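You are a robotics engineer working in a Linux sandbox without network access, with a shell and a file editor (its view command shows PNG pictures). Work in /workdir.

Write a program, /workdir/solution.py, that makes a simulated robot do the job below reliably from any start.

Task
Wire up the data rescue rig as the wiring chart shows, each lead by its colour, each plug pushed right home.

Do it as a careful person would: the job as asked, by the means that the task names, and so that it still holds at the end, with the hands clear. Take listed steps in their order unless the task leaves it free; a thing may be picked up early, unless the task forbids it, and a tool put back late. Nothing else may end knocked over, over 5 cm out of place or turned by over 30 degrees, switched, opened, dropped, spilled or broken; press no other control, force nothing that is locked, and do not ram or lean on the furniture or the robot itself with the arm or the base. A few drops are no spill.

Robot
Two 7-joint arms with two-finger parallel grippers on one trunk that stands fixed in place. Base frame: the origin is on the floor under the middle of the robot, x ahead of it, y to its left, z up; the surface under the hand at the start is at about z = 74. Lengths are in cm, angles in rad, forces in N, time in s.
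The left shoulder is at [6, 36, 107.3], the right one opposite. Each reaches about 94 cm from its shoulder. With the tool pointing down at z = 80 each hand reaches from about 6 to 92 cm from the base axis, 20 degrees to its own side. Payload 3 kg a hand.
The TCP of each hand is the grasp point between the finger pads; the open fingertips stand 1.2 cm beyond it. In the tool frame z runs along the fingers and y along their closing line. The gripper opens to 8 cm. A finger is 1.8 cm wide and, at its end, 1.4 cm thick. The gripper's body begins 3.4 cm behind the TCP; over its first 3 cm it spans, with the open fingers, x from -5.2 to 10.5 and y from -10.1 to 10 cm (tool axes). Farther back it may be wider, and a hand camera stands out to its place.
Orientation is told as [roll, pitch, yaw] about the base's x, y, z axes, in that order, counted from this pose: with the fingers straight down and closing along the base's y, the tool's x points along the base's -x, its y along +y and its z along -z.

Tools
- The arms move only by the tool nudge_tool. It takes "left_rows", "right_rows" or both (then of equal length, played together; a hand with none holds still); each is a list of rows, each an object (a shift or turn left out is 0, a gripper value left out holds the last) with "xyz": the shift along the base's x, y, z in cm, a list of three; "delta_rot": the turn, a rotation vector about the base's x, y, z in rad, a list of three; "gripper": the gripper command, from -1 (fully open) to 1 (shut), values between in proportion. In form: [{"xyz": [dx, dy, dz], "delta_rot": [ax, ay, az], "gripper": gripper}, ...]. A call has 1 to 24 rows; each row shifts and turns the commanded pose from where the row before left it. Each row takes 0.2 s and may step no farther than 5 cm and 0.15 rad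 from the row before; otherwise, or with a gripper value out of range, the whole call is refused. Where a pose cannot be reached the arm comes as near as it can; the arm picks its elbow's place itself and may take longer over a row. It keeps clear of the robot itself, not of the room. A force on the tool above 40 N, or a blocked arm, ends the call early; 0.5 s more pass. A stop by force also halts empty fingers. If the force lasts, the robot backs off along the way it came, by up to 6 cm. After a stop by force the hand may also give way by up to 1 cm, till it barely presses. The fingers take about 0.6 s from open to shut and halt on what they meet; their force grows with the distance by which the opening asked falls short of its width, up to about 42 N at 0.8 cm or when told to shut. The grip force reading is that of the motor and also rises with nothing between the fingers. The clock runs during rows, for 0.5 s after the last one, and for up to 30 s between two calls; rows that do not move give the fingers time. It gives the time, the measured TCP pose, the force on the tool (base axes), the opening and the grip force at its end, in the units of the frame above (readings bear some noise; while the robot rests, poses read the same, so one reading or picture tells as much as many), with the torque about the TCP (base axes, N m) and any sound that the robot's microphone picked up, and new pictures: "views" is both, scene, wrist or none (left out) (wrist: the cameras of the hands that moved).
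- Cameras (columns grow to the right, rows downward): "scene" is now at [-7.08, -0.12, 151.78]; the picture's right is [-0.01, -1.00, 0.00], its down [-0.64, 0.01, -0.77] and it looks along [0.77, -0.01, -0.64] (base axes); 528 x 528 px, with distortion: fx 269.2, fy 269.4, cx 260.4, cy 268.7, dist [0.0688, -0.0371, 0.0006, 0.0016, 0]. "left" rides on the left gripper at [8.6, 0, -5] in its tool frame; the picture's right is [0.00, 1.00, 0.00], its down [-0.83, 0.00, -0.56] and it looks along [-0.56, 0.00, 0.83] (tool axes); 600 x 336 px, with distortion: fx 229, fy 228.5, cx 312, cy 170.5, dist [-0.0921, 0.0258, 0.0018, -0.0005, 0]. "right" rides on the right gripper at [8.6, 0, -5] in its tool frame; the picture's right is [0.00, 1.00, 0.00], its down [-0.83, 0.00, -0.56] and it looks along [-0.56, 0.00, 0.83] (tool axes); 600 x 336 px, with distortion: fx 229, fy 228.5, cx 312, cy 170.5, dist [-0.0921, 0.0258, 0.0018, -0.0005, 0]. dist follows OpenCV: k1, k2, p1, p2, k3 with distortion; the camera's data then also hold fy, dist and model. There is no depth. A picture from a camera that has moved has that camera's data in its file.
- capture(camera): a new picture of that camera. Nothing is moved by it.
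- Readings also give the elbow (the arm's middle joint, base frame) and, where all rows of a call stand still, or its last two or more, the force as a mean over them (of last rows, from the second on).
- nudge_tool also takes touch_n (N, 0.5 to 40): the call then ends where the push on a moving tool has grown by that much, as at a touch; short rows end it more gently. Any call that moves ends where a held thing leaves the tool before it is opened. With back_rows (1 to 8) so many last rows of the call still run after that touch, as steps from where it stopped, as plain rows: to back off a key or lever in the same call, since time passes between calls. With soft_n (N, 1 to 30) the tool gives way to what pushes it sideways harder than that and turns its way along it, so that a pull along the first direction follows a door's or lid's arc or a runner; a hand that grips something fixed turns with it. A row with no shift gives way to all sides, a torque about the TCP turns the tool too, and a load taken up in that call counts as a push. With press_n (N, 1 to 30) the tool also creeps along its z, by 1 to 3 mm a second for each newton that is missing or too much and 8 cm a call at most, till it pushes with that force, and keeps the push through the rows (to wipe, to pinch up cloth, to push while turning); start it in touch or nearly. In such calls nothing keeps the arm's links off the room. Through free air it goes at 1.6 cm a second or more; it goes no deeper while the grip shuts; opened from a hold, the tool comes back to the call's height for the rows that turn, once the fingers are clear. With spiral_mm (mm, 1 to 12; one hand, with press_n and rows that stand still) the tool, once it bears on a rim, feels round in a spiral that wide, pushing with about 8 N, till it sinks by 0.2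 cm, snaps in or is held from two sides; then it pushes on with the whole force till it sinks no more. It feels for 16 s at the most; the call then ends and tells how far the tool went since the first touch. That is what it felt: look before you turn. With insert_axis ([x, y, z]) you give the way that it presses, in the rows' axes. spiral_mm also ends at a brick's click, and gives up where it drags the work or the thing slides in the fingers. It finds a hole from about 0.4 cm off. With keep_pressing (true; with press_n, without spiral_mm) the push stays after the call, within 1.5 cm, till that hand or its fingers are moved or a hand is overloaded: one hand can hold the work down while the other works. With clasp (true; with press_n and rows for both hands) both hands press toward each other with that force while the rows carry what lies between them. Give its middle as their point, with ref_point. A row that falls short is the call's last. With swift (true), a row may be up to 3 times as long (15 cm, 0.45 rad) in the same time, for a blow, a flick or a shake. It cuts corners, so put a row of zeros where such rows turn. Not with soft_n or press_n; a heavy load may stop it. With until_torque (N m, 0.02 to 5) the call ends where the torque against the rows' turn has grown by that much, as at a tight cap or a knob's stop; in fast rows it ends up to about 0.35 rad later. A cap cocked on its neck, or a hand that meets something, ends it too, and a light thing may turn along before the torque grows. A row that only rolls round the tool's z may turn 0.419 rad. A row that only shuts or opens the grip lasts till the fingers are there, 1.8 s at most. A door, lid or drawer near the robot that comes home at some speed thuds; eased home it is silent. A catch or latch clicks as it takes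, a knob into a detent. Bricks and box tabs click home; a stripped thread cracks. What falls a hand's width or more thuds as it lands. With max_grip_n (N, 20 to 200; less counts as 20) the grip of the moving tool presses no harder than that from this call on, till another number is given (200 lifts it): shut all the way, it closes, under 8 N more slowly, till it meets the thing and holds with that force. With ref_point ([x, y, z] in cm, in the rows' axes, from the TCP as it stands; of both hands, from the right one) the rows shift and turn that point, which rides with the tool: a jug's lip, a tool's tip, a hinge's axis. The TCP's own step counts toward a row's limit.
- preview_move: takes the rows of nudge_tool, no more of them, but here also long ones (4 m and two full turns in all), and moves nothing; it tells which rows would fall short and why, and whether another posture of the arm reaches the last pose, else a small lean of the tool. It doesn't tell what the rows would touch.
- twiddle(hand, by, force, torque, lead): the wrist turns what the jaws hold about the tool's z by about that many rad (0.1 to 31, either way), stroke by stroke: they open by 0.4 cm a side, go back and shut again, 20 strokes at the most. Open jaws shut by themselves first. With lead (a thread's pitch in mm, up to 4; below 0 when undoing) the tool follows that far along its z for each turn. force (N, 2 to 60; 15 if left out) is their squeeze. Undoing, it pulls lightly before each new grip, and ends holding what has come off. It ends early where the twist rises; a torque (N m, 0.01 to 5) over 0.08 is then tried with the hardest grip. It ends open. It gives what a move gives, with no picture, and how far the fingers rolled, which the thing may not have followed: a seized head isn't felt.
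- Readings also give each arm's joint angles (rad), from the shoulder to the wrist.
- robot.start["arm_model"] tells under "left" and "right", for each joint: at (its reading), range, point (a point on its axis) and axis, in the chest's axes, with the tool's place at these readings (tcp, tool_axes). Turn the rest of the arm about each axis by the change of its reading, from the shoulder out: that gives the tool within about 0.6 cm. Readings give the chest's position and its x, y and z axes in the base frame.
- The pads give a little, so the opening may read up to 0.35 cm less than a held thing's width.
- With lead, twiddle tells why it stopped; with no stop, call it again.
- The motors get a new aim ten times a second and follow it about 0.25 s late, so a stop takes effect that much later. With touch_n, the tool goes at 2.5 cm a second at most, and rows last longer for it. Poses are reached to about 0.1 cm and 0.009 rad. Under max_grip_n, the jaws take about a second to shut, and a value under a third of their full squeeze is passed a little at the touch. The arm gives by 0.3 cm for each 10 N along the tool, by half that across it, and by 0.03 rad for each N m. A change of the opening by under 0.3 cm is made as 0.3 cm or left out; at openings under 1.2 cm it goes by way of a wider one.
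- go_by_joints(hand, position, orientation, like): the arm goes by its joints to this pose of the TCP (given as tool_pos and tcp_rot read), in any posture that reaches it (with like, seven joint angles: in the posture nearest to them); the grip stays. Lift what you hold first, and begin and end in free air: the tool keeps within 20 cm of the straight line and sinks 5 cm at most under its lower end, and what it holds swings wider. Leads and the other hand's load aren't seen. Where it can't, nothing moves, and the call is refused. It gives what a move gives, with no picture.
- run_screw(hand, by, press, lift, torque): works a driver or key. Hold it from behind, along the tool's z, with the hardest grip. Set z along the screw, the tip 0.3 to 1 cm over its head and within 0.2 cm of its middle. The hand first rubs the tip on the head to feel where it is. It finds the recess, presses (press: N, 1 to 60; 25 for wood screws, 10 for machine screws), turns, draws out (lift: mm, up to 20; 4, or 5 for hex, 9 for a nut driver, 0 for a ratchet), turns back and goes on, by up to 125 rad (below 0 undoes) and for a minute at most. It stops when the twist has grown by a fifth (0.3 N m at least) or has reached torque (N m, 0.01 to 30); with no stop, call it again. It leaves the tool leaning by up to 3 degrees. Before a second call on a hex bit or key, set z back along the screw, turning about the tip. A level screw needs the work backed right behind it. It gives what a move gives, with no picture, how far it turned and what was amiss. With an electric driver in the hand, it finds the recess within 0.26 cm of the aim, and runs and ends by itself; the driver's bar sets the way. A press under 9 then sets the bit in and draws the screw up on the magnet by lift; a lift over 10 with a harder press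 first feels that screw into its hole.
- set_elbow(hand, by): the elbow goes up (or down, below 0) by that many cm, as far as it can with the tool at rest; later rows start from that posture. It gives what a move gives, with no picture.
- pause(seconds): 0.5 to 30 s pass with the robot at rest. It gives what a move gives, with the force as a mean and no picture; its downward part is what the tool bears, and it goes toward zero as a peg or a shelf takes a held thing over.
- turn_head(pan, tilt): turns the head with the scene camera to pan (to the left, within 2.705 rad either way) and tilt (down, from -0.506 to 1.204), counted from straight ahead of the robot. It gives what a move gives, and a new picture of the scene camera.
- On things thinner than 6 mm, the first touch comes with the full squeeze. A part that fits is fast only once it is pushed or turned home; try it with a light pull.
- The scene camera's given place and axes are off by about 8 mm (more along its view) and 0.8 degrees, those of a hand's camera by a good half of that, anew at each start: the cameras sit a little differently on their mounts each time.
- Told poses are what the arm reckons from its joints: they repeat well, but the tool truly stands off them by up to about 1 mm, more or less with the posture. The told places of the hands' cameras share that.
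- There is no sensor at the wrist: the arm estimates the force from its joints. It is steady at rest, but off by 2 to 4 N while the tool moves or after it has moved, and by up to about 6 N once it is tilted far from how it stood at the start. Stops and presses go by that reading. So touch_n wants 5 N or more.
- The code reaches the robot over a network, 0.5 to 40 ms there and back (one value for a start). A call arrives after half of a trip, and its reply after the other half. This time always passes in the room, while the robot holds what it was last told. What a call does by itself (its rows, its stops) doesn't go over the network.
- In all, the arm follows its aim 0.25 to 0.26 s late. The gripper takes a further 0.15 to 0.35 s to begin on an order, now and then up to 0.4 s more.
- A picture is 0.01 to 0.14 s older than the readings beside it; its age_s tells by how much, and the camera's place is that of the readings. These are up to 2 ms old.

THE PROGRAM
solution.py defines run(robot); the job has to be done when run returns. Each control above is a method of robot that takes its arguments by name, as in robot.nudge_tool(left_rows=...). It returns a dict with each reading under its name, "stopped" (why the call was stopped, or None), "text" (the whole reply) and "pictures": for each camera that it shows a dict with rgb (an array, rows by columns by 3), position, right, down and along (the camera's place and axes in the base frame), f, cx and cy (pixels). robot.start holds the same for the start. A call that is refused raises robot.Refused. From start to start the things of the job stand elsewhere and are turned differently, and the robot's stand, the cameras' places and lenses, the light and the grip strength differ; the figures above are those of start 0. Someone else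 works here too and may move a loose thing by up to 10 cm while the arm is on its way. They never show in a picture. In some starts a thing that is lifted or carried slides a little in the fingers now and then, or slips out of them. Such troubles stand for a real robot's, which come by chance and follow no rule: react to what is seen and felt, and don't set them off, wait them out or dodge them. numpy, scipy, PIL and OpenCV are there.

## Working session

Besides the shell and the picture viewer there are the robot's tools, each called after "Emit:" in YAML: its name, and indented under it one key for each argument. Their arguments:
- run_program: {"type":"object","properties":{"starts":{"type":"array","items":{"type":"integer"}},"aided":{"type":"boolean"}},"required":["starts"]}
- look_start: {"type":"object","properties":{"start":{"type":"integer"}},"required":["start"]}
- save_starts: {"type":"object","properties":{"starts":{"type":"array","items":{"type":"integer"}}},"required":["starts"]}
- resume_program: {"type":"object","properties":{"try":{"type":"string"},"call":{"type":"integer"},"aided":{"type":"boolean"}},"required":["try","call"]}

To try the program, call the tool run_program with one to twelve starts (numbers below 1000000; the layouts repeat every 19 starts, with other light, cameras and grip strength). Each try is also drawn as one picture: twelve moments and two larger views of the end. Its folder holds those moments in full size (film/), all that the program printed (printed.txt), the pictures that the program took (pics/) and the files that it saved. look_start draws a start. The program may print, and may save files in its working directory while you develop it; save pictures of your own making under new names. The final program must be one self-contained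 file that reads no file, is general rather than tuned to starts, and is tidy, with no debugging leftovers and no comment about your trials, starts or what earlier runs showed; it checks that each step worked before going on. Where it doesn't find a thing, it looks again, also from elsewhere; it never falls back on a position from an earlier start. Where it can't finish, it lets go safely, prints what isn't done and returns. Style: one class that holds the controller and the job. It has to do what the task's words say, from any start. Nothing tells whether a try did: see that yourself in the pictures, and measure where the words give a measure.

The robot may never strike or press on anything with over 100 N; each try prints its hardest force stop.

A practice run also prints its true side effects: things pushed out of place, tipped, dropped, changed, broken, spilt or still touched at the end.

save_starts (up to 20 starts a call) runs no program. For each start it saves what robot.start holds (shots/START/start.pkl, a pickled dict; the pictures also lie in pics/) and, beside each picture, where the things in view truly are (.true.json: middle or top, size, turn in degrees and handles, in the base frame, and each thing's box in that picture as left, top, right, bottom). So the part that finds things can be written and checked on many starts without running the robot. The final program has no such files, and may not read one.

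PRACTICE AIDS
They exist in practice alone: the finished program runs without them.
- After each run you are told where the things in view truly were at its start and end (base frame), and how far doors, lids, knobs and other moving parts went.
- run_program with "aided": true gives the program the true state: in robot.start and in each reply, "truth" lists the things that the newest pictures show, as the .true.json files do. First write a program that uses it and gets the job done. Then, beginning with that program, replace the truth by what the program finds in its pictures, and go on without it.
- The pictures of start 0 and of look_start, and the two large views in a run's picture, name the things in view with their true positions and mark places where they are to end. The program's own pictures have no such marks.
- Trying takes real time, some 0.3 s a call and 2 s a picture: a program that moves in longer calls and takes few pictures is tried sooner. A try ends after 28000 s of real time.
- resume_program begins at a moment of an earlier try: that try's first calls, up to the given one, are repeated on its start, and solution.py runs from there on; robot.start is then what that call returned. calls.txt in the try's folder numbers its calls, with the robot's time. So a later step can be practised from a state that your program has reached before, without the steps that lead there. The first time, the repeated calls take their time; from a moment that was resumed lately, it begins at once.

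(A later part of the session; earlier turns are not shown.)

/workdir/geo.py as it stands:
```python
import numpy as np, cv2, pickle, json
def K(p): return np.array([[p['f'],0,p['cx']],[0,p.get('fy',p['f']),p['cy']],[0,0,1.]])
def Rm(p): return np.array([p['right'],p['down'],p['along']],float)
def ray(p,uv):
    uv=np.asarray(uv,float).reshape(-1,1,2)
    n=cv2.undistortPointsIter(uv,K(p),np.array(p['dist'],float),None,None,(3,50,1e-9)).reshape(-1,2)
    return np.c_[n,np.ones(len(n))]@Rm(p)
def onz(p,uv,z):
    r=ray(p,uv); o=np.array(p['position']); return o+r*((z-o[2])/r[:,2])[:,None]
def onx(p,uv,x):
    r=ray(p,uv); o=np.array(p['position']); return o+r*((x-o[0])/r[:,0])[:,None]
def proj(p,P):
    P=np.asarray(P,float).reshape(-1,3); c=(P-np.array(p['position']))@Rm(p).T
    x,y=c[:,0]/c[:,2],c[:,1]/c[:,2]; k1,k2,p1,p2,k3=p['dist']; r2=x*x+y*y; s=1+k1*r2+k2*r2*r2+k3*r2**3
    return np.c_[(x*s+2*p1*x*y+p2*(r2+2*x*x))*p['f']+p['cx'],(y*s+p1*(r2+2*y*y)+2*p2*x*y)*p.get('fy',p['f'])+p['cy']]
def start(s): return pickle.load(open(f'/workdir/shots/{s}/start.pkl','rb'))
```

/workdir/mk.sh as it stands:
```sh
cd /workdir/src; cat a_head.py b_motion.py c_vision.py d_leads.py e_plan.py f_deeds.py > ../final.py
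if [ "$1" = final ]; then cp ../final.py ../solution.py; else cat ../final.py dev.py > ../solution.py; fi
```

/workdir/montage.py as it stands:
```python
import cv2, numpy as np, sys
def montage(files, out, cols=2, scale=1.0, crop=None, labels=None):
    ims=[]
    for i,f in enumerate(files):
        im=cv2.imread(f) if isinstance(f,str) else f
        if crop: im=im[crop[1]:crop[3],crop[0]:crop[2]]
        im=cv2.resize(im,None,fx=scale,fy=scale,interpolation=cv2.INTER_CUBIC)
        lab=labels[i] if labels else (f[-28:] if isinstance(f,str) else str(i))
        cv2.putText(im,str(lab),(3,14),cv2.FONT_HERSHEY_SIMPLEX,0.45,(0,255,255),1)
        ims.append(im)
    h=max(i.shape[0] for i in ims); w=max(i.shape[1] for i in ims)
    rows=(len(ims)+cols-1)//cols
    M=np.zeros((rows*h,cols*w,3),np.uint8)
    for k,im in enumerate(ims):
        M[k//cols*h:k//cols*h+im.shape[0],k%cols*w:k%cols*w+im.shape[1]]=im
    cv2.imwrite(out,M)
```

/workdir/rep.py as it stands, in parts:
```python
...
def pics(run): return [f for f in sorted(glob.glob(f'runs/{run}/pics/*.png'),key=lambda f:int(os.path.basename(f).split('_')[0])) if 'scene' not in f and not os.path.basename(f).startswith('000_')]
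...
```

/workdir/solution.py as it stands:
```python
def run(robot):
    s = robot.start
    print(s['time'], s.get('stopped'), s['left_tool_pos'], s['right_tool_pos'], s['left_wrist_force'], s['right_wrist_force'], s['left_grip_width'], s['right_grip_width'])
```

Emit:
resume_program:
  try: "086_start1117"
  call: 150

```text
start 1117: the program ran to its end; ended at 216 s after 0 calls; force stops 1, the hardest at 40 N; side effects: dr yellow lead is still touched; picture: runs/092_start1117/film.png
truly, at the start (base frame, cm): red lead middle [45.2, 12.2, 74.3]; red plug middle [44.8, 34.2, 74.6], turned 1.0 degrees; red plug middle [45.6, -9.8, 74.6], turned -179.0 degrees; yellow lead middle [55.5, -7.1, 74.5]; yellow plug middle [49.4, 16.6, 74.6], turned -3.0 degrees; yellow plug middle [59.0, -31.1, 74.6], turned 168.0 degrees; blue lead middle [55.4, 0.5, 74.2]; blue plug middle [56.6, 22.5, 74.5], turned -3.0 degrees; blue plug middle [54.6, -21.4, 74.5], turned -179.0 degrees; green lead middle [61.0, -21.2, 74.3]; green plug middle [57.4, 0.7, 74.6], turned 6.0 degrees; green plug middle [65.6, -42.9, 74.6], turned -167.0 degrees; cleaning pen middle [59.9, 49.7, 80.3], turned -90.0 degrees; screen cleaner middle [53.3, 49.7, 79.6], turned -90.0 degrees; wiring chart middle [86.8, -4.7, 87.3], turned -86.0 degrees; lithium cell middle [56.5, -54.7, 75.3], turned -90.0 degrees
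truly, at the end (base frame, cm): red lead middle [51.2, 21.6, 75.5]; red plug middle [62.2, 30.3, 77.2], turned -90.0 degrees; red plug middle [62.2, 12.7, 77.2], turned -90.0 degrees; yellow lead middle [52.2, 3.6, 74.7]; yellow plug middle [62.2, 22.7, 77.2], turned -90.0 degrees; yellow plug middle [50.3, -21.6, 74.7], turned -179.0 degrees; blue lead middle [53.9, 0.4, 74.2]; blue plug middle [56.6, 22.2, 74.5], turned -2.0 degrees; blue plug middle [48.5, -20.9, 74.5], turned 161.0 degrees; green lead middle [61.0, -21.2, 74.3]; green plug middle [57.4, 0.7, 74.6], turned 6.0 degrees; green plug middle [65.6, -42.9, 74.6], turned -167.0 degrees; lithium cell middle [56.5, -54.7, 75.3], turned -90.0 degrees; lithium cell middle [56.5, -64.3, 75.3], turned 90.0 degrees; wiring chart middle [86.8, -4.7, 87.3], turned -86.0 degrees; lithium cell middle [61.7, -54.7, 75.3], turned 90.0 degrees
216.2 stopped in row 1 (left hand): the force on the tool passed its limit at 40 N (the readings are from after the stop); the commanded pose is now the measured one [51.22, -2.7, 75.35] [37.06, -57.02, 103.95] [3.1, 0.1, -0.1] [1.5, 0.0, -1.0] 0.44 7.98
```

```bash
cd /workdir && bash mk.sh final && cmp solution.py final_086.py && cmp solution.py runs/086_start1117/solution.py && echo same
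```

```text
same
```

Emit:
run_program:
  starts: [1125,1126,1127,1128,1129,1206,1131,1132,1133,1134,1135,1136]

```text
start 1125: the program ran to its end; ended at 824 s after 551 calls; force stops 0; side effects: none; picture: runs/093_start1125/film.png
truly, at the start (base frame, cm): red lead middle [49.8, 4.1, 74.4]; red plug middle [55.5, 25.3, 74.6], turned -15.0 degrees; red plug middle [43.4, -16.8, 74.6], turned 163.0 degrees; yellow lead middle [50.3, 7.0, 74.3]; yellow plug middle [49.4, 32.5, 74.6], turned 2.0 degrees; yellow plug middle [51.4, -18.5, 74.6], turned -178.0 degrees; blue lead middle [60.8, -10.3, 74.2]; blue plug middle [60.6, 11.7, 74.5], turned 1.0 degrees; blue plug middle [61.1, -32.3, 74.5], turned -179.0 degrees; green lead middle [54.1, -7.0, 74.3]; green plug middle [55.2, 15.2, 74.6], turned -3.0 degrees; green plug middle [53.1, -29.2, 74.6], turned 177.0 degrees; screen cleaner middle [53.3, 54.7, 79.6], turned -90.0 degrees; cleaning pen middle [59.9, 54.7, 80.3], turned -90.0 degrees; lithium cell middle [61.7, -49.7, 75.3], turned 90.0 degrees; lithium cell middle [56.5, -49.7, 75.3], turned -90.0 degrees
truly, at the end (base frame, cm): red lead middle [55.5, 22.5, 75.9]; red plug middle [62.2, 35.3, 77.2], turned 90.0 degrees; red plug middle [62.2, 17.7, 77.2], turned -90.0 degrees; yellow lead middle [50.3, 14.1, 75.2]; yellow plug middle [62.2, 27.7, 77.2], turned -90.0 degrees; yellow plug middle [62.2, 2.2, 77.1], turned -90.0 degrees; blue lead middle [51.5, 2.3, 75.6]; blue plug middle [62.2, 11.3, 77.1], turned -90.0 degrees; blue plug middle [62.2, -2.6, 77.2], turned -90.0 degrees; green lead middle [52.4, -20.4, 75.7]; green plug middle [62.4, -12.2, 77.2], turned -90.0 degrees; green plug middle [62.4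, -21.1, 77.2], turned -90.0 degrees; soft brush middle [50.0, 61.3, 79.9], turned -90.0 degrees; screen cleaner middle [53.3, 54.7, 79.6], turned -90.0 degrees; swab tube middle [56.6, 61.3, 79.7], turned -90.0 degrees; cleaning pen middle [59.9, 54.7, 80.3], turned -90.0 degrees
All eight plugs are home.

start 1126: the program ran to its end; ended at 630 s after 443 calls; force stops 0; side effects: none; picture: runs/093_start1126/film.png
truly, at the start (base frame, cm): red lead middle [45.3, 10.4, 74.3]; red plug middle [47.3, 32.4, 74.6], turned -5.0 degrees; red plug middle [43.2, -11.5, 74.6], turned 175.0 degrees; yellow lead middle [59.1, 8.6, 74.3]; yellow plug middle [58.4, 34.2, 74.6], turned 2.0 degrees; yellow plug middle [59.9, -16.9, 74.6], turned -178.0 degrees; blue lead middle [56.6, -6.6, 74.2]; blue plug middle [53.1, 15.1, 74.5], turned 9.0 degrees; blue plug middle [60.3, -28.3, 74.5], turned -171.0 degrees; green lead middle [54.0, -17.8, 74.3]; green plug middle [57.3, 4.2, 74.7], turned -9.0 degrees; green plug middle [50.8, -39.7, 74.6], turned 172.0 degrees; lithium cell middle [56.5, -59.7, 75.3], turned -90.0 degrees; lithium cell middle [61.7, -59.7, 75.3], turned 90.0 degrees; cleaning pen middle [59.9, 44.7, 80.3], turned -90.0 degrees; lithium cell middle [66.9, -59.7, 75.3], turned -90.0 degrees
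truly, at the end (base frame, cm): red lead middle [51.2, 16.6, 75.6]; red plug middle [62.2, 25.3, 77.1], turned -90.0 degrees; red plug middle [62.2, 7.7, 77.2], turned -90.0 degrees; yellow lead middle [50.5, 6.4, 75.2]; yellow plug middle [62.2, 17.7, 77.2], turned -90.0 degrees; yellow plug middle [62.2, -7.8, 77.2], turned -90.0 degrees; blue lead middle [51.0, -5.4, 75.6]; blue plug middle [62.2, 1.3, 77.2], turned -90.0 degrees; blue plug middle [62.2, -12.6, 77.2], turned -90.0 degrees; green lead middle [50.8, -27.7, 75.5]; green plug middle [62.4, -22.2, 77.2], turned -90.0 degrees; green plug middle [62.4, -31.1, 77.2], turned -90.0 degrees; soft brush middle [50.0, 51.3, 79.9], turned -90.0 degrees; swab tube middle [56.6, 51.3, 79.7], turned -90.0 degrees; screen cleaner middle [53.3, 44.7, 79.6], turned -90.0 degrees; lithium cell middle [56.5, -59.7, 75.3], turned -90.0 degrees
All eight plugs are home.

start 1127: the program ran to its end; ended at 695 s after 482 calls; force stops 0; side effects: none; picture: runs/093_start1127/film.png
truly, at the start (base frame, cm): red lead middle [44.4, 4.3, 74.3]; red plug middle [42.9, 26.2, 74.6], turned 4.0 degrees; red plug middle [45.8, -17.7, 74.6], turned -176.0 degrees; yellow lead middle [58.9, 13.2, 74.3]; yellow plug middle [58.0, 38.7, 74.6], turned 2.0 degrees; yellow plug middle [60.7, -12.3, 74.6], turned -173.0 degrees; blue lead middle [57.3, -0.3, 74.4]; blue plug middle [62.3, 21.1, 74.5], turned -14.0 degrees; blue plug middle [53.7, -22.0, 74.5], turned 173.0 degrees; green lead middle [59.0, -12.5, 74.3]; green plug middle [60.4, 9.6, 74.6], turned -4.0 degrees; green plug middle [57.6, -34.7, 74.6], turned 176.0 degrees; wiring chart middle [85.8, 9.7, 87.3], turned -94.0 degrees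; cleaning pen middle [59.9, 49.7, 80.3], turned -90.0 degrees; screen cleaner middle [53.3, 49.7, 79.6], turned -90.0 degrees
truly, at the end (base frame, cm): red lead middle [51.2, 21.7, 75.5]; red plug middle [62.2, 30.3, 77.1], turned -90.0 degrees; red plug middle [62.2, 12.7, 77.2], turned -90.0 degrees; yellow lead middle [51.5, 12.0, 75.3]; yellow plug middle [62.2, 22.7, 77.2], turned -90.0 degrees; yellow plug middle [62.2, -2.8, 77.2], turned -90.0 degrees; blue lead middle [51.0, -1.0, 75.5]; blue plug middle [62.2, 6.3, 77.2], turned -90.0 degrees; blue plug middle [62.2, -7.6, 77.2], turned -90.0 degrees; green lead middle [51.3, -24.1, 75.5]; green plug middle [62.4, -17.2, 77.2], turned -90.0 degrees; green plug middle [62.4, -26.1, 77.2], turned -90.0 degrees; soft brush middle [50.0, 56.3, 79.9], turned -90.0 degrees; screen cleaner middle [53.3, 49.7, 79.6], turned -90.0 degrees; swab tube middle [56.6, 56.3, 79.7], turned -90.0 degrees; cleaning pen middle [59.9, 49.7, 80.3], turned -90.0 degrees
All eight plugs are home.

start 1128: the program ran to its end; ended at 697 s after 458 calls; force stops 0; side effects: none; picture: runs/093_start1128/film.png
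truly, at the start (base frame, cm): red lead middle [45.6, 1.9, 74.3]; red plug middle [46.0, 23.9, 74.6], turned -1.0 degrees; red plug middle [45.2, -20.1, 74.6], turned 179.0 degrees; yellow lead middle [57.5, 6.2, 74.3]; yellow plug middle [54.3, 31.5, 74.6], turned 7.0 degrees; yellow plug middle [60.7, -19.1, 74.6], turned -173.0 degrees; blue lead middle [47.8, -16.4, 74.2]; blue plug middle [52.0, 5.2, 74.5], turned -11.0 degrees; blue plug middle [43.8, -38.0, 74.5], turned 169.0 degrees; green lead middle [55.7, -14.4, 74.3]; green plug middle [54.5, 7.6, 74.6], turned 8.0 degrees; green plug middle [55.0, -36.6, 74.6], turned 177.0 degrees; cleaning pen middle [59.9, 44.7, 80.3], turned -90.0 degrees; screen cleaner middle [53.3, 44.7, 79.6], turned -90.0 degrees; lithium cell middle [56.5, -59.7, 75.3], turned -90.0 degrees; wiring chart middle [84.3, -4.8, 87.3], turned -90.0 degrees
truly, at the end (base frame, cm): red lead middle [51.2, 16.7, 75.5]; red plug middle [62.2, 25.3, 77.2], turned -90.0 degrees; red plug middle [62.2, 7.7, 77.2], turned -90.0 degrees; yellow lead middle [52.0, 6.0, 75.4]; yellow plug middle [62.2, 17.7, 77.2], turned -90.0 degrees; yellow plug middle [62.2, -7.8, 77.2], turned -90.0 degrees; blue lead middle [51.2, -6.7, 75.5]; blue plug middle [62.2, 1.3, 77.2], turned -90.0 degrees; blue plug middle [62.2, -12.6, 77.2], turned -90.0 degrees; green lead middle [51.7, -29.9, 75.8]; green plug middle [62.4, -22.2, 77.2], turned -90.0 degrees; green plug middle [62.4, -31.1, 77.2], turned -90.0 degrees; soft brush middle [50.0, 51.3, 79.9], turned -90.0 degrees; swab tube middle [56.6, 51.3, 79.7], turned -90.0 degrees; screen cleaner middle [53.3, 44.7, 79.6], turned -90.0 degrees; lithium cell middle [56.5, -59.7, 75.3], turned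 -90.0 degrees
All eight plugs are home.

start 1129: the program ran to its end; ended at 689 s after 475 calls; force stops 0; side effects: none; picture: runs/093_start1129/film.png
truly, at the start (base frame, cm): red lead middle [44.8, 16.9, 74.3]; red plug middle [44.0, 39.0, 74.6], turned 2.0 degrees; red plug middle [45.5, -5.1, 74.6], turned -178.0 degrees; yellow lead middle [49.2, 7.9, 74.3]; yellow plug middle [49.3, 33.4, 74.6], turned 0.0 degrees; yellow plug middle [49.2, -17.7, 74.6], turned 180.0 degrees; blue lead middle [58.5, -3.6, 74.3]; blue plug middle [55.0, 18.1, 74.5], turned 7.0 degrees; blue plug middle [62.2, -25.3, 74.5], turned -174.0 degrees; green lead middle [59.3, -14.7, 74.3]; green plug middle [59.3, 6.8, 74.6], turned 12.0 degrees; green plug middle [60.1, -35.4, 74.6], turned -153.0 degrees; wiring chart middle [88.9, -5.5, 87.3], turned -92.0 degrees; cleaning pen middle [59.9, 49.7, 80.3], turned -90.0 degrees; lithium cell middle [56.5, -54.7, 75.3], turned -90.0 degrees; lithium cell middle [61.7, -54.7, 75.3], turned 90.0 degrees
truly, at the end (base frame, cm): red lead middle [52.5, 24.7, 75.8]; red plug middle [62.2, 30.3, 77.2], turned -90.0 degrees; red plug middle [62.2, 12.7, 77.2], turned -90.0 degrees; yellow lead middle [50.3, 10.1, 75.4]; yellow plug middle [62.2, 22.7, 77.2], turned -90.0 degrees; yellow plug middle [62.2, -2.8, 77.2], turned -90.0 degrees; blue lead middle [51.1, -1.6, 75.5]; blue plug middle [62.2, 6.3, 77.2], turned -90.0 degrees; blue plug middle [62.2, -7.6, 77.2], turned -90.0 degrees; green lead middle [51.5, -24.3, 75.5]; green plug middle [62.4, -17.2, 77.2], turned -90.0 degrees; green plug middle [62.4, -26.1, 77.2], turned -90.0 degrees; soft brush middle [50.0, 56.3, 79.9], turned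 -90.0 degrees; screen cleaner middle [53.3, 49.7, 79.6], turned -90.0 degrees; swab tube middle [56.6, 56.3, 79.7], turned -90.0 degrees; cleaning pen middle [59.9, 49.7, 80.3], turned -90.0 degrees
All eight plugs are home.

start 1206: the program ran to its end; ended at 754 s after 495 calls; force stops 0; side effects: none; picture: runs/093_start1206/film.png
truly, at the start (base frame, cm): red lead middle [50.9, 6.2, 74.5]; red plug middle [57.8, 27.1, 74.6], turned -15.0 degrees; red plug middle [46.3, -15.1, 74.6], turned 180.0 degrees; yellow lead middle [45.3, -1.9, 74.3]; yellow plug middle [46.5, 23.6, 74.6], turned -3.0 degrees; yellow plug middle [44.1, -27.4, 74.6], turned 177.0 degrees; blue lead middle [47.2, -14.4, 74.3]; blue plug middle [37.6, 2.7, 72.3], turned 66.0 degrees; blue plug middle [47.0, -35.5, 74.5], turned 167.0 degrees; green lead middle [58.8, -16.5, 74.3]; green plug middle [60.6, 5.7, 74.6], turned -5.0 degrees; green plug middle [57.0, -38.6, 74.6], turned 175.0 degrees; lithium cell middle [56.5, -64.7, 75.3], turned -90.0 degrees; lithium cell middle [61.7, -64.7, 75.3], turned 90.0 degrees; screen cleaner middle [53.3, 39.7, 79.6], turned -90.0 degrees
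truly, at the end (base frame, cm): red lead middle [52.5, 14.4, 75.3]; red plug middle [62.2, 20.3, 77.2], turned -90.0 degrees; red plug middle [62.2, 2.7, 77.2], turned -90.0 degrees; yellow lead middle [50.3, 0.3, 75.3]; yellow plug middle [62.2, 12.7, 77.2], turned -90.0 degrees; yellow plug middle [62.2, -12.8, 77.2], turned -90.0 degrees; blue lead middle [52.1, -7.8, 75.4]; blue plug middle [62.2, -3.7, 77.2], turned -90.0 degrees; blue plug middle [62.2, -17.6, 77.2], turned -90.0 degrees; green lead middle [51.8, -34.9, 75.6]; green plug middle [62.4, -27.2, 77.2], turned -90.0 degrees; green plug middle [62.4, -36.1, 77.2], turned -90.0 degrees; soft brush middle [50.0, 46.3, 79.9], turned -90.0 degrees; swab tube middle [56.6, 46.3, 79.7], turned -90.0 degrees; screen cleaner middle [53.3, 39.7, 79.6], turned -90.0 degrees; lithium cell middle [56.5, -64.7, 75.3], turned -90.0 degrees
All eight plugs are home.

start 1131: the program ran to its end; ended at 674 s after 466 calls; force stops 0; side effects: none; picture: runs/093_start1131/film.png
truly, at the start (base frame, cm): red lead middle [48.0, 17.3, 74.3]; red plug middle [51.8, 39.0, 74.6], turned -10.0 degrees; red plug middle [44.2, -4.4, 74.6], turned 170.0 degrees; yellow lead middle [52.8, -4.5, 74.3]; yellow plug middle [50.5, 21.0, 74.6], turned 5.0 degrees; yellow plug middle [54.9, -29.9, 74.6], turned -177.0 degrees; blue lead middle [55.5, -1.5, 74.4]; blue plug middle [56.0, 20.3, 74.5], turned 0.0 degrees; blue plug middle [52.6, -23.1, 74.6], turned 172.0 degrees; green lead middle [55.8, -11.9, 74.4]; green plug middle [58.2, 8.7, 74.6], turned 17.0 degrees; green plug middle [47.4, -32.0, 74.6], turned 163.0 degrees; cleaning pen middle [59.9, 49.7, 80.3], turned -90.0 degrees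; screen cleaner middle [53.3, 49.7, 79.6], turned -90.0 degrees; lithium cell middle [56.5, -54.7, 75.3], turned -90.0 degrees; soft brush middle [50.0, 56.3, 79.9], turned -90.0 degrees
truly, at the end (base frame, cm): red lead middle [51.2, 21.7, 75.5]; red plug middle [62.2, 30.3, 77.1], turned -90.0 degrees; red plug middle [62.2, 12.7, 77.2], turned -90.0 degrees; yellow lead middle [50.6, 11.5, 75.3]; yellow plug middle [62.2, 22.7, 77.2], turned -90.0 degrees; yellow plug middle [62.2, -2.8, 77.2], turned -71.0 degrees; blue lead middle [57.9, -2.5, 75.3]; blue plug middle [62.2, 6.3, 77.2], turned -90.0 degrees; blue plug middle [62.2, -7.6, 77.2], turned -90.0 degrees; green lead middle [51.2, -23.7, 75.6]; green plug middle [62.4, -17.2, 77.2], turned -90.0 degrees; green plug middle [62.4, -26.1, 77.2], turned -90.0 degrees; soft brush middle [50.0, 56.3, 79.9], turned -90.0 degrees; screen cleaner middle [53.3, 49.7, 79.6], turned -90.0 degrees; swab tube middle [56.6, 56.3, 79.7], turned -90.0 degrees; cleaning pen middle [59.9, 49.7, 80.3], turned -90.0 degrees
All eight plugs are home.

start 1132: the program ran to its end; ended at 752 s after 503 calls; force stops 0; side effects: none; picture: runs/093_start1132/film.png
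truly, at the start (base frame, cm): red lead middle [48.4, -1.6, 74.3]; red plug middle [47.8, 20.4, 74.6], turned 2.0 degrees; red plug middle [48.9, -23.6, 74.6], turned -178.0 degrees; yellow lead middle [52.2, 8.0, 74.3]; yellow plug middle [52.3, 33.6, 74.6], turned 0.0 degrees; yellow plug middle [52.3, -17.5, 74.6], turned -180.0 degrees; blue lead middle [61.1, -3.6, 74.2]; blue plug middle [63.4, 18.3, 74.5], turned -6.0 degrees; blue plug middle [58.9, -25.5, 74.5], turned 174.0 degrees; green lead middle [64.2, -15.3, 74.3]; green plug middle [63.2, 6.9, 74.6], turned 2.0 degrees; green plug middle [65.2, -37.5, 74.6], turned -178.0 degrees; screen cleaner middle [58.3, 49.7, 79.6], turned -90.0 degrees; cleaning pen middle [64.9, 49.7, 80.3], turned -90.0 degrees; lithium cell middle [61.5, -54.7, 75.3], turned -90.0 degrees
truly, at the end (base frame, cm): red lead middle [56.2, 21.4, 75.5]; red plug middle [67.2, 30.3, 77.2], turned -90.0 degrees; red plug middle [67.2, 12.7, 77.2], turned -89.0 degrees; yellow lead middle [55.3, 8.8, 75.5]; yellow plug middle [67.2, 22.7, 77.2], turned -90.0 degrees; yellow plug middle [67.2, -2.8, 77.2], turned -90.0 degrees; blue lead middle [56.2, -2.1, 75.5]; blue plug middle [67.2, 6.3, 77.2], turned -90.0 degrees; blue plug middle [67.2, -7.5, 77.2], turned -90.0 degrees; green lead middle [56.3, -24.1, 75.5]; green plug middle [67.4, -17.1, 77.2], turned -90.0 degrees; green plug middle [67.4, -26.1, 77.2], turned -90.0 degrees; soft brush middle [55.0, 56.3, 79.9], turned -90.0 degrees; screen cleaner middle [58.3, 49.7, 79.6], turned -90.0 degrees; swab tube middle [61.6, 56.3, 79.7], turned -90.0 degrees; cleaning pen middle [64.9, 49.7, 80.3], turned -90.0 degrees
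Setback: the yellow plug is not alone in the fingers
All eight plugs are home.

start 1133: the program ran to its end; ended at 684 s after 461 calls; force stops 0; side effects: none; picture: runs/093_start1133/film.png
truly, at the start (base frame, cm): red lead middle [53.7, 27.1, 74.4]; red plug middle [56.2, 48.9, 74.6], turned -2.0 degrees; red plug middle [47.2, 6.4, 74.6], turned 156.0 degrees; yellow lead middle [54.4, 20.0, 74.3]; yellow plug middle [48.9, 44.9, 74.6], turned 13.0 degrees; yellow plug middle [59.7, -5.0, 74.6], turned -176.0 degrees; blue lead middle [57.0, 10.4, 74.4]; blue plug middle [56.9, 32.0, 74.5], turned 12.0 degrees; blue plug middle [54.4, -11.3, 74.5], turned 176.0 degrees; green lead middle [55.2, 4.6, 74.4]; green plug middle [59.6, 25.9, 74.6], turned -3.0 degrees; green plug middle [50.4, -16.3, 74.6], turned -177.0 degrees; cleaning pen middle [59.9, 59.7, 80.3], turned -90.0 degrees; screen cleaner middle [53.3, 59.7, 79.6], turned -90.0 degrees; wiring chart middle [85.1, -0.6, 87.3], turned -88.0 degrees
truly, at the end (base frame, cm): red lead middle [54.0, 27.3, 76.1]; red plug middle [62.2, 40.3, 77.2], turned -90.0 degrees; red plug middle [62.2, 22.7, 77.2], turned -90.0 degrees; yellow lead middle [50.8, 20.6, 75.3]; yellow plug middle [62.2, 32.7, 77.2], turned -90.0 degrees; yellow plug middle [62.2, 7.2, 77.2], turned -90.0 degrees; blue lead middle [51.1, 9.5, 75.5]; blue plug middle [62.2, 16.3, 77.2], turned -90.0 degrees; blue plug middle [62.2, 2.4, 77.2], turned -90.0 degrees; green lead middle [50.8, -11.6, 75.6]; green plug middle [62.4, -7.2, 77.2], turned -90.0 degrees; green plug middle [62.4, -16.1, 77.2], turned -90.0 degrees; soft brush middle [50.0, 66.3, 79.9], turned -90.0 degrees; screen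 cleaner middle [53.3, 59.7, 79.6], turned -90.0 degrees; swab tube middle [56.6, 66.3, 79.7], turned -90.0 degrees; cleaning pen middle [59.9, 59.7, 80.3], turned -90.0 degrees
All eight plugs are home.

start 1134: the program ran to its end; ended at 739 s after 510 calls; force stops 0; side effects: none; picture: runs/093_start1134/film.png
truly, at the start (base frame, cm): red lead middle [56.2, -1.8, 74.3]; red plug middle [61.2, 19.6, 74.6], turned -12.0 degrees; red plug middle [51.8, -23.4, 74.6], turned 168.0 degrees; yellow lead middle [65.3, 2.9, 74.3]; yellow plug middle [66.3, 28.4, 74.6], turned -2.0 degrees; yellow plug middle [64.5, -22.6, 74.6], turned 178.0 degrees; blue lead middle [55.8, -24.3, 74.2]; blue plug middle [57.5, -2.3, 74.5], turned -6.0 degrees; blue plug middle [54.6, -46.2, 74.5], turned 177.0 degrees; green lead middle [61.6, -13.3, 74.3]; green plug middle [61.0, 8.9, 74.6], turned 2.0 degrees; green plug middle [62.2, -35.5, 74.6], turned -178.0 degrees; screen cleaner middle [58.3, 39.7, 79.6], turned -90.0 degrees; cleaning pen middle [64.9, 39.7, 80.3], turned -90.0 degrees; soft brush middle [55.0, 46.3, 79.9], turned -90.0 degrees; swab tube middle [61.6, 46.3, 79.7], turned -90.0 degrees
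truly, at the end (base frame, cm): red lead middle [56.2, 11.8, 75.5]; red plug middle [67.2, 20.3, 77.2], turned -90.0 degrees; red plug middle [67.2, 2.7, 77.2], turned -90.0 degrees; yellow lead middle [56.4, -2.6, 75.3]; yellow plug middle [67.2, 12.7, 77.2], turned -90.0 degrees; yellow plug middle [67.2, -12.8, 77.2], turned -90.0 degrees; blue lead middle [56.1, -11.5, 75.6]; blue plug middle [67.2, -3.7, 77.2], turned -90.0 degrees; blue plug middle [67.2, -17.6, 77.2], turned -90.0 degrees; green lead middle [55.8, -32.6, 75.5]; green plug middle [67.4, -27.2, 77.2], turned -90.0 degrees; green plug middle [67.4, -36.1, 77.2], turned -90.0 degrees; soft brush middle [55.0, 46.3, 79.9], turned -90.0 degrees; swab tube middle [61.6, 46.3, 79.7], turned -90.0 degrees; screen cleaner middle [58.3, 39.7, 79.6], turned -90.0 degrees; lithium cell middle [61.5, -64.7, 75.3], turned -90.0 degrees
Setback: the right hand did not get down to its place
Setback: the right hand did not get down to its place
All eight plugs are home.

start 1135: the program ran to its end; ended at 703 s after 479 calls; force stops 0; side effects: none; picture: runs/093_start1135/film.png
truly, at the start (base frame, cm): red lead middle [48.2, 15.4, 74.3]; red plug middle [46.1, 37.4, 74.6], turned 6.0 degrees; red plug middle [50.5, -6.5, 74.6], turned -171.0 degrees; yellow lead middle [51.0, -4.2, 74.3]; yellow plug middle [50.6, 21.3, 74.6], turned 0.0 degrees; yellow plug middle [51.0, -29.7, 74.6], turned -179.0 degrees; blue lead middle [55.4, -2.3, 74.2]; blue plug middle [56.6, 19.7, 74.5], turned -3.0 degrees; blue plug middle [54.3, -24.3, 74.5], turned 177.0 degrees; green lead middle [59.5, -14.0, 74.3]; green plug middle [58.3, 8.2, 74.6], turned 3.0 degrees; green plug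 middle [60.8, -36.2, 74.6], turned -177.0 degrees; cleaning pen middle [59.9, 49.7, 80.3], turned -90.0 degrees; wiring chart middle [87.9, 6.7, 87.3], turned -84.0 degrees; screen cleaner middle [53.3, 49.7, 79.6], turned -90.0 degrees; air blower middle [63.2, 56.3, 80.5], turned -90.0 degrees
truly, at the end (base frame, cm): red lead middle [51.2, 21.7, 75.5]; red plug middle [62.2, 30.3, 77.2], turned -90.0 degrees; red plug middle [62.2, 12.7, 77.2], turned -90.0 degrees; yellow lead middle [50.9, 7.9, 75.5]; yellow plug middle [62.2, 22.7, 77.2], turned -2.0 degrees; yellow plug middle [62.2, -2.8, 77.2], turned -91.0 degrees; blue lead middle [51.3, -2.2, 75.4]; blue plug middle [62.2, 6.3, 77.2], turned -90.0 degrees; blue plug middle [62.2, -7.6, 77.1], turned -90.0 degrees; green lead middle [52.0, -25.1, 75.7]; green plug middle [62.4, -17.2, 77.2], turned -90.0 degrees; green plug middle [62.4, -26.1, 77.2], turned -90.0 degrees; soft brush middle [50.0, 56.3, 79.9], turned -90.0 degrees; screen cleaner middle [53.3, 49.7, 79.6], turned -90.0 degrees; swab tube middle [56.6, 56.3, 79.7], turned -90.0 degrees; cleaning pen middle [59.9, 49.7, 80.3], turned -90.0 degrees
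All eight plugs are home.

start 1136: the program ran to its end; ended at 767 s after 516 calls; force stops 0; side effects: none; picture: runs/093_start1136/film.png
truly, at the start (base frame, cm): red lead middle [45.2, 12.2, 74.3]; red plug middle [44.7, 34.2, 74.6], turned 1.0 degrees; red plug middle [45.6, -9.8, 74.6], turned -179.0 degrees; yellow lead middle [55.5, -7.0, 74.5]; yellow plug middle [49.4, 16.6, 74.6], turned -3.0 degrees; yellow plug middle [59.0, -31.1, 74.6], turned 168.0 degrees; blue lead middle [55.4, 0.5, 74.2]; blue plug middle [56.6, 22.5, 74.5], turned -3.0 degrees; blue plug middle [54.6, -21.4, 74.5], turned -179.0 degrees; green lead middle [61.0, -21.2, 74.3]; green plug middle [57.4, 0.7, 74.6], turned 6.0 degrees; green plug middle [65.6, -42.9, 74.6], turned -167.0 degrees; cleaning pen middle [59.9, 49.7, 80.3], turned -90.0 degrees; screen cleaner middle [53.3, 49.7, 79.6], turned -90.0 degrees; lithium cell middle [56.5, -54.7, 75.3], turned -90.0 degrees; lithium cell middle [61.7, -54.7, 75.3], turned 90.0 degrees
truly, at the end (base frame, cm): red lead middle [51.2, 21.6, 75.5]; red plug middle [62.2, 30.3, 77.2], turned -90.0 degrees; red plug middle [62.2, 12.7, 77.2], turned -90.0 degrees; yellow lead middle [50.3, 9.5, 75.3]; yellow plug middle [62.2, 22.7, 77.2], turned -90.0 degrees; yellow plug middle [62.2, -2.8, 77.2], turned -90.0 degrees; blue lead middle [51.1, -1.6, 75.5]; blue plug middle [62.2, 6.3, 77.2], turned -90.0 degrees; blue plug middle [62.2, -7.6, 77.2], turned -90.0 degrees; green lead middle [51.6, -24.5, 75.5]; green plug middle [62.4, -17.1, 77.2], turned -90.0 degrees; green plug middle [62.4, -26.1, 77.2], turned -90.0 degrees; soft brush middle [50.0, 56.3, 79.9], turned -90.0 degrees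; screen cleaner middle [53.3, 49.7, 79.6], turned -90.0 degrees; swab tube middle [56.6, 56.3, 79.7], turned -90.0 degrees; cleaning pen middle [59.9, 49.7, 80.3], turned -90.0 degrees
All eight plugs are home.
```

```bash
cd /workdir && cmp solution.py runs/093_start1136/solution.py && echo "final in place" && cat runs/086_*/printed.txt runs/093_*/printed.txt | sort | uniq -c && python -c "
from rep import pics
from montage import montage
F=pics('093_start1136')[-4:]
montage(F,'v/a.png',cols=2,scale=1.0)"
```

```text
final in place
     24 All eight plugs are home.
      5 Setback: the right hand did not get down to its place
      1 Setback: the yellow plug is not alone in the fingers
```

View /workdir/v/a.png

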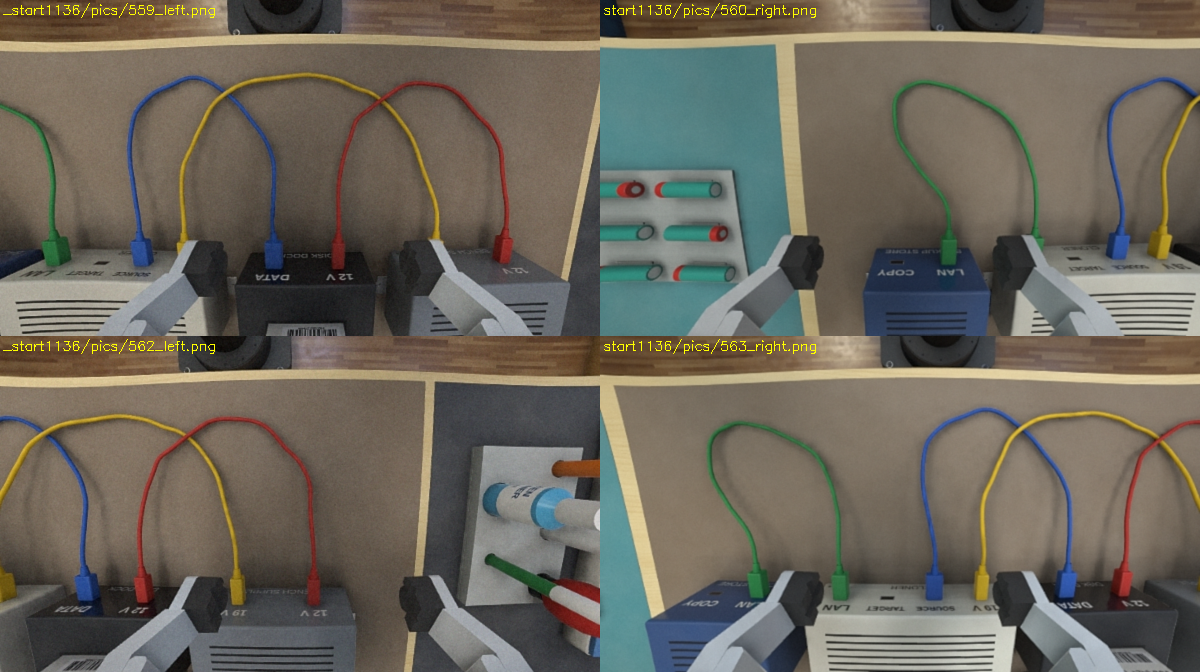

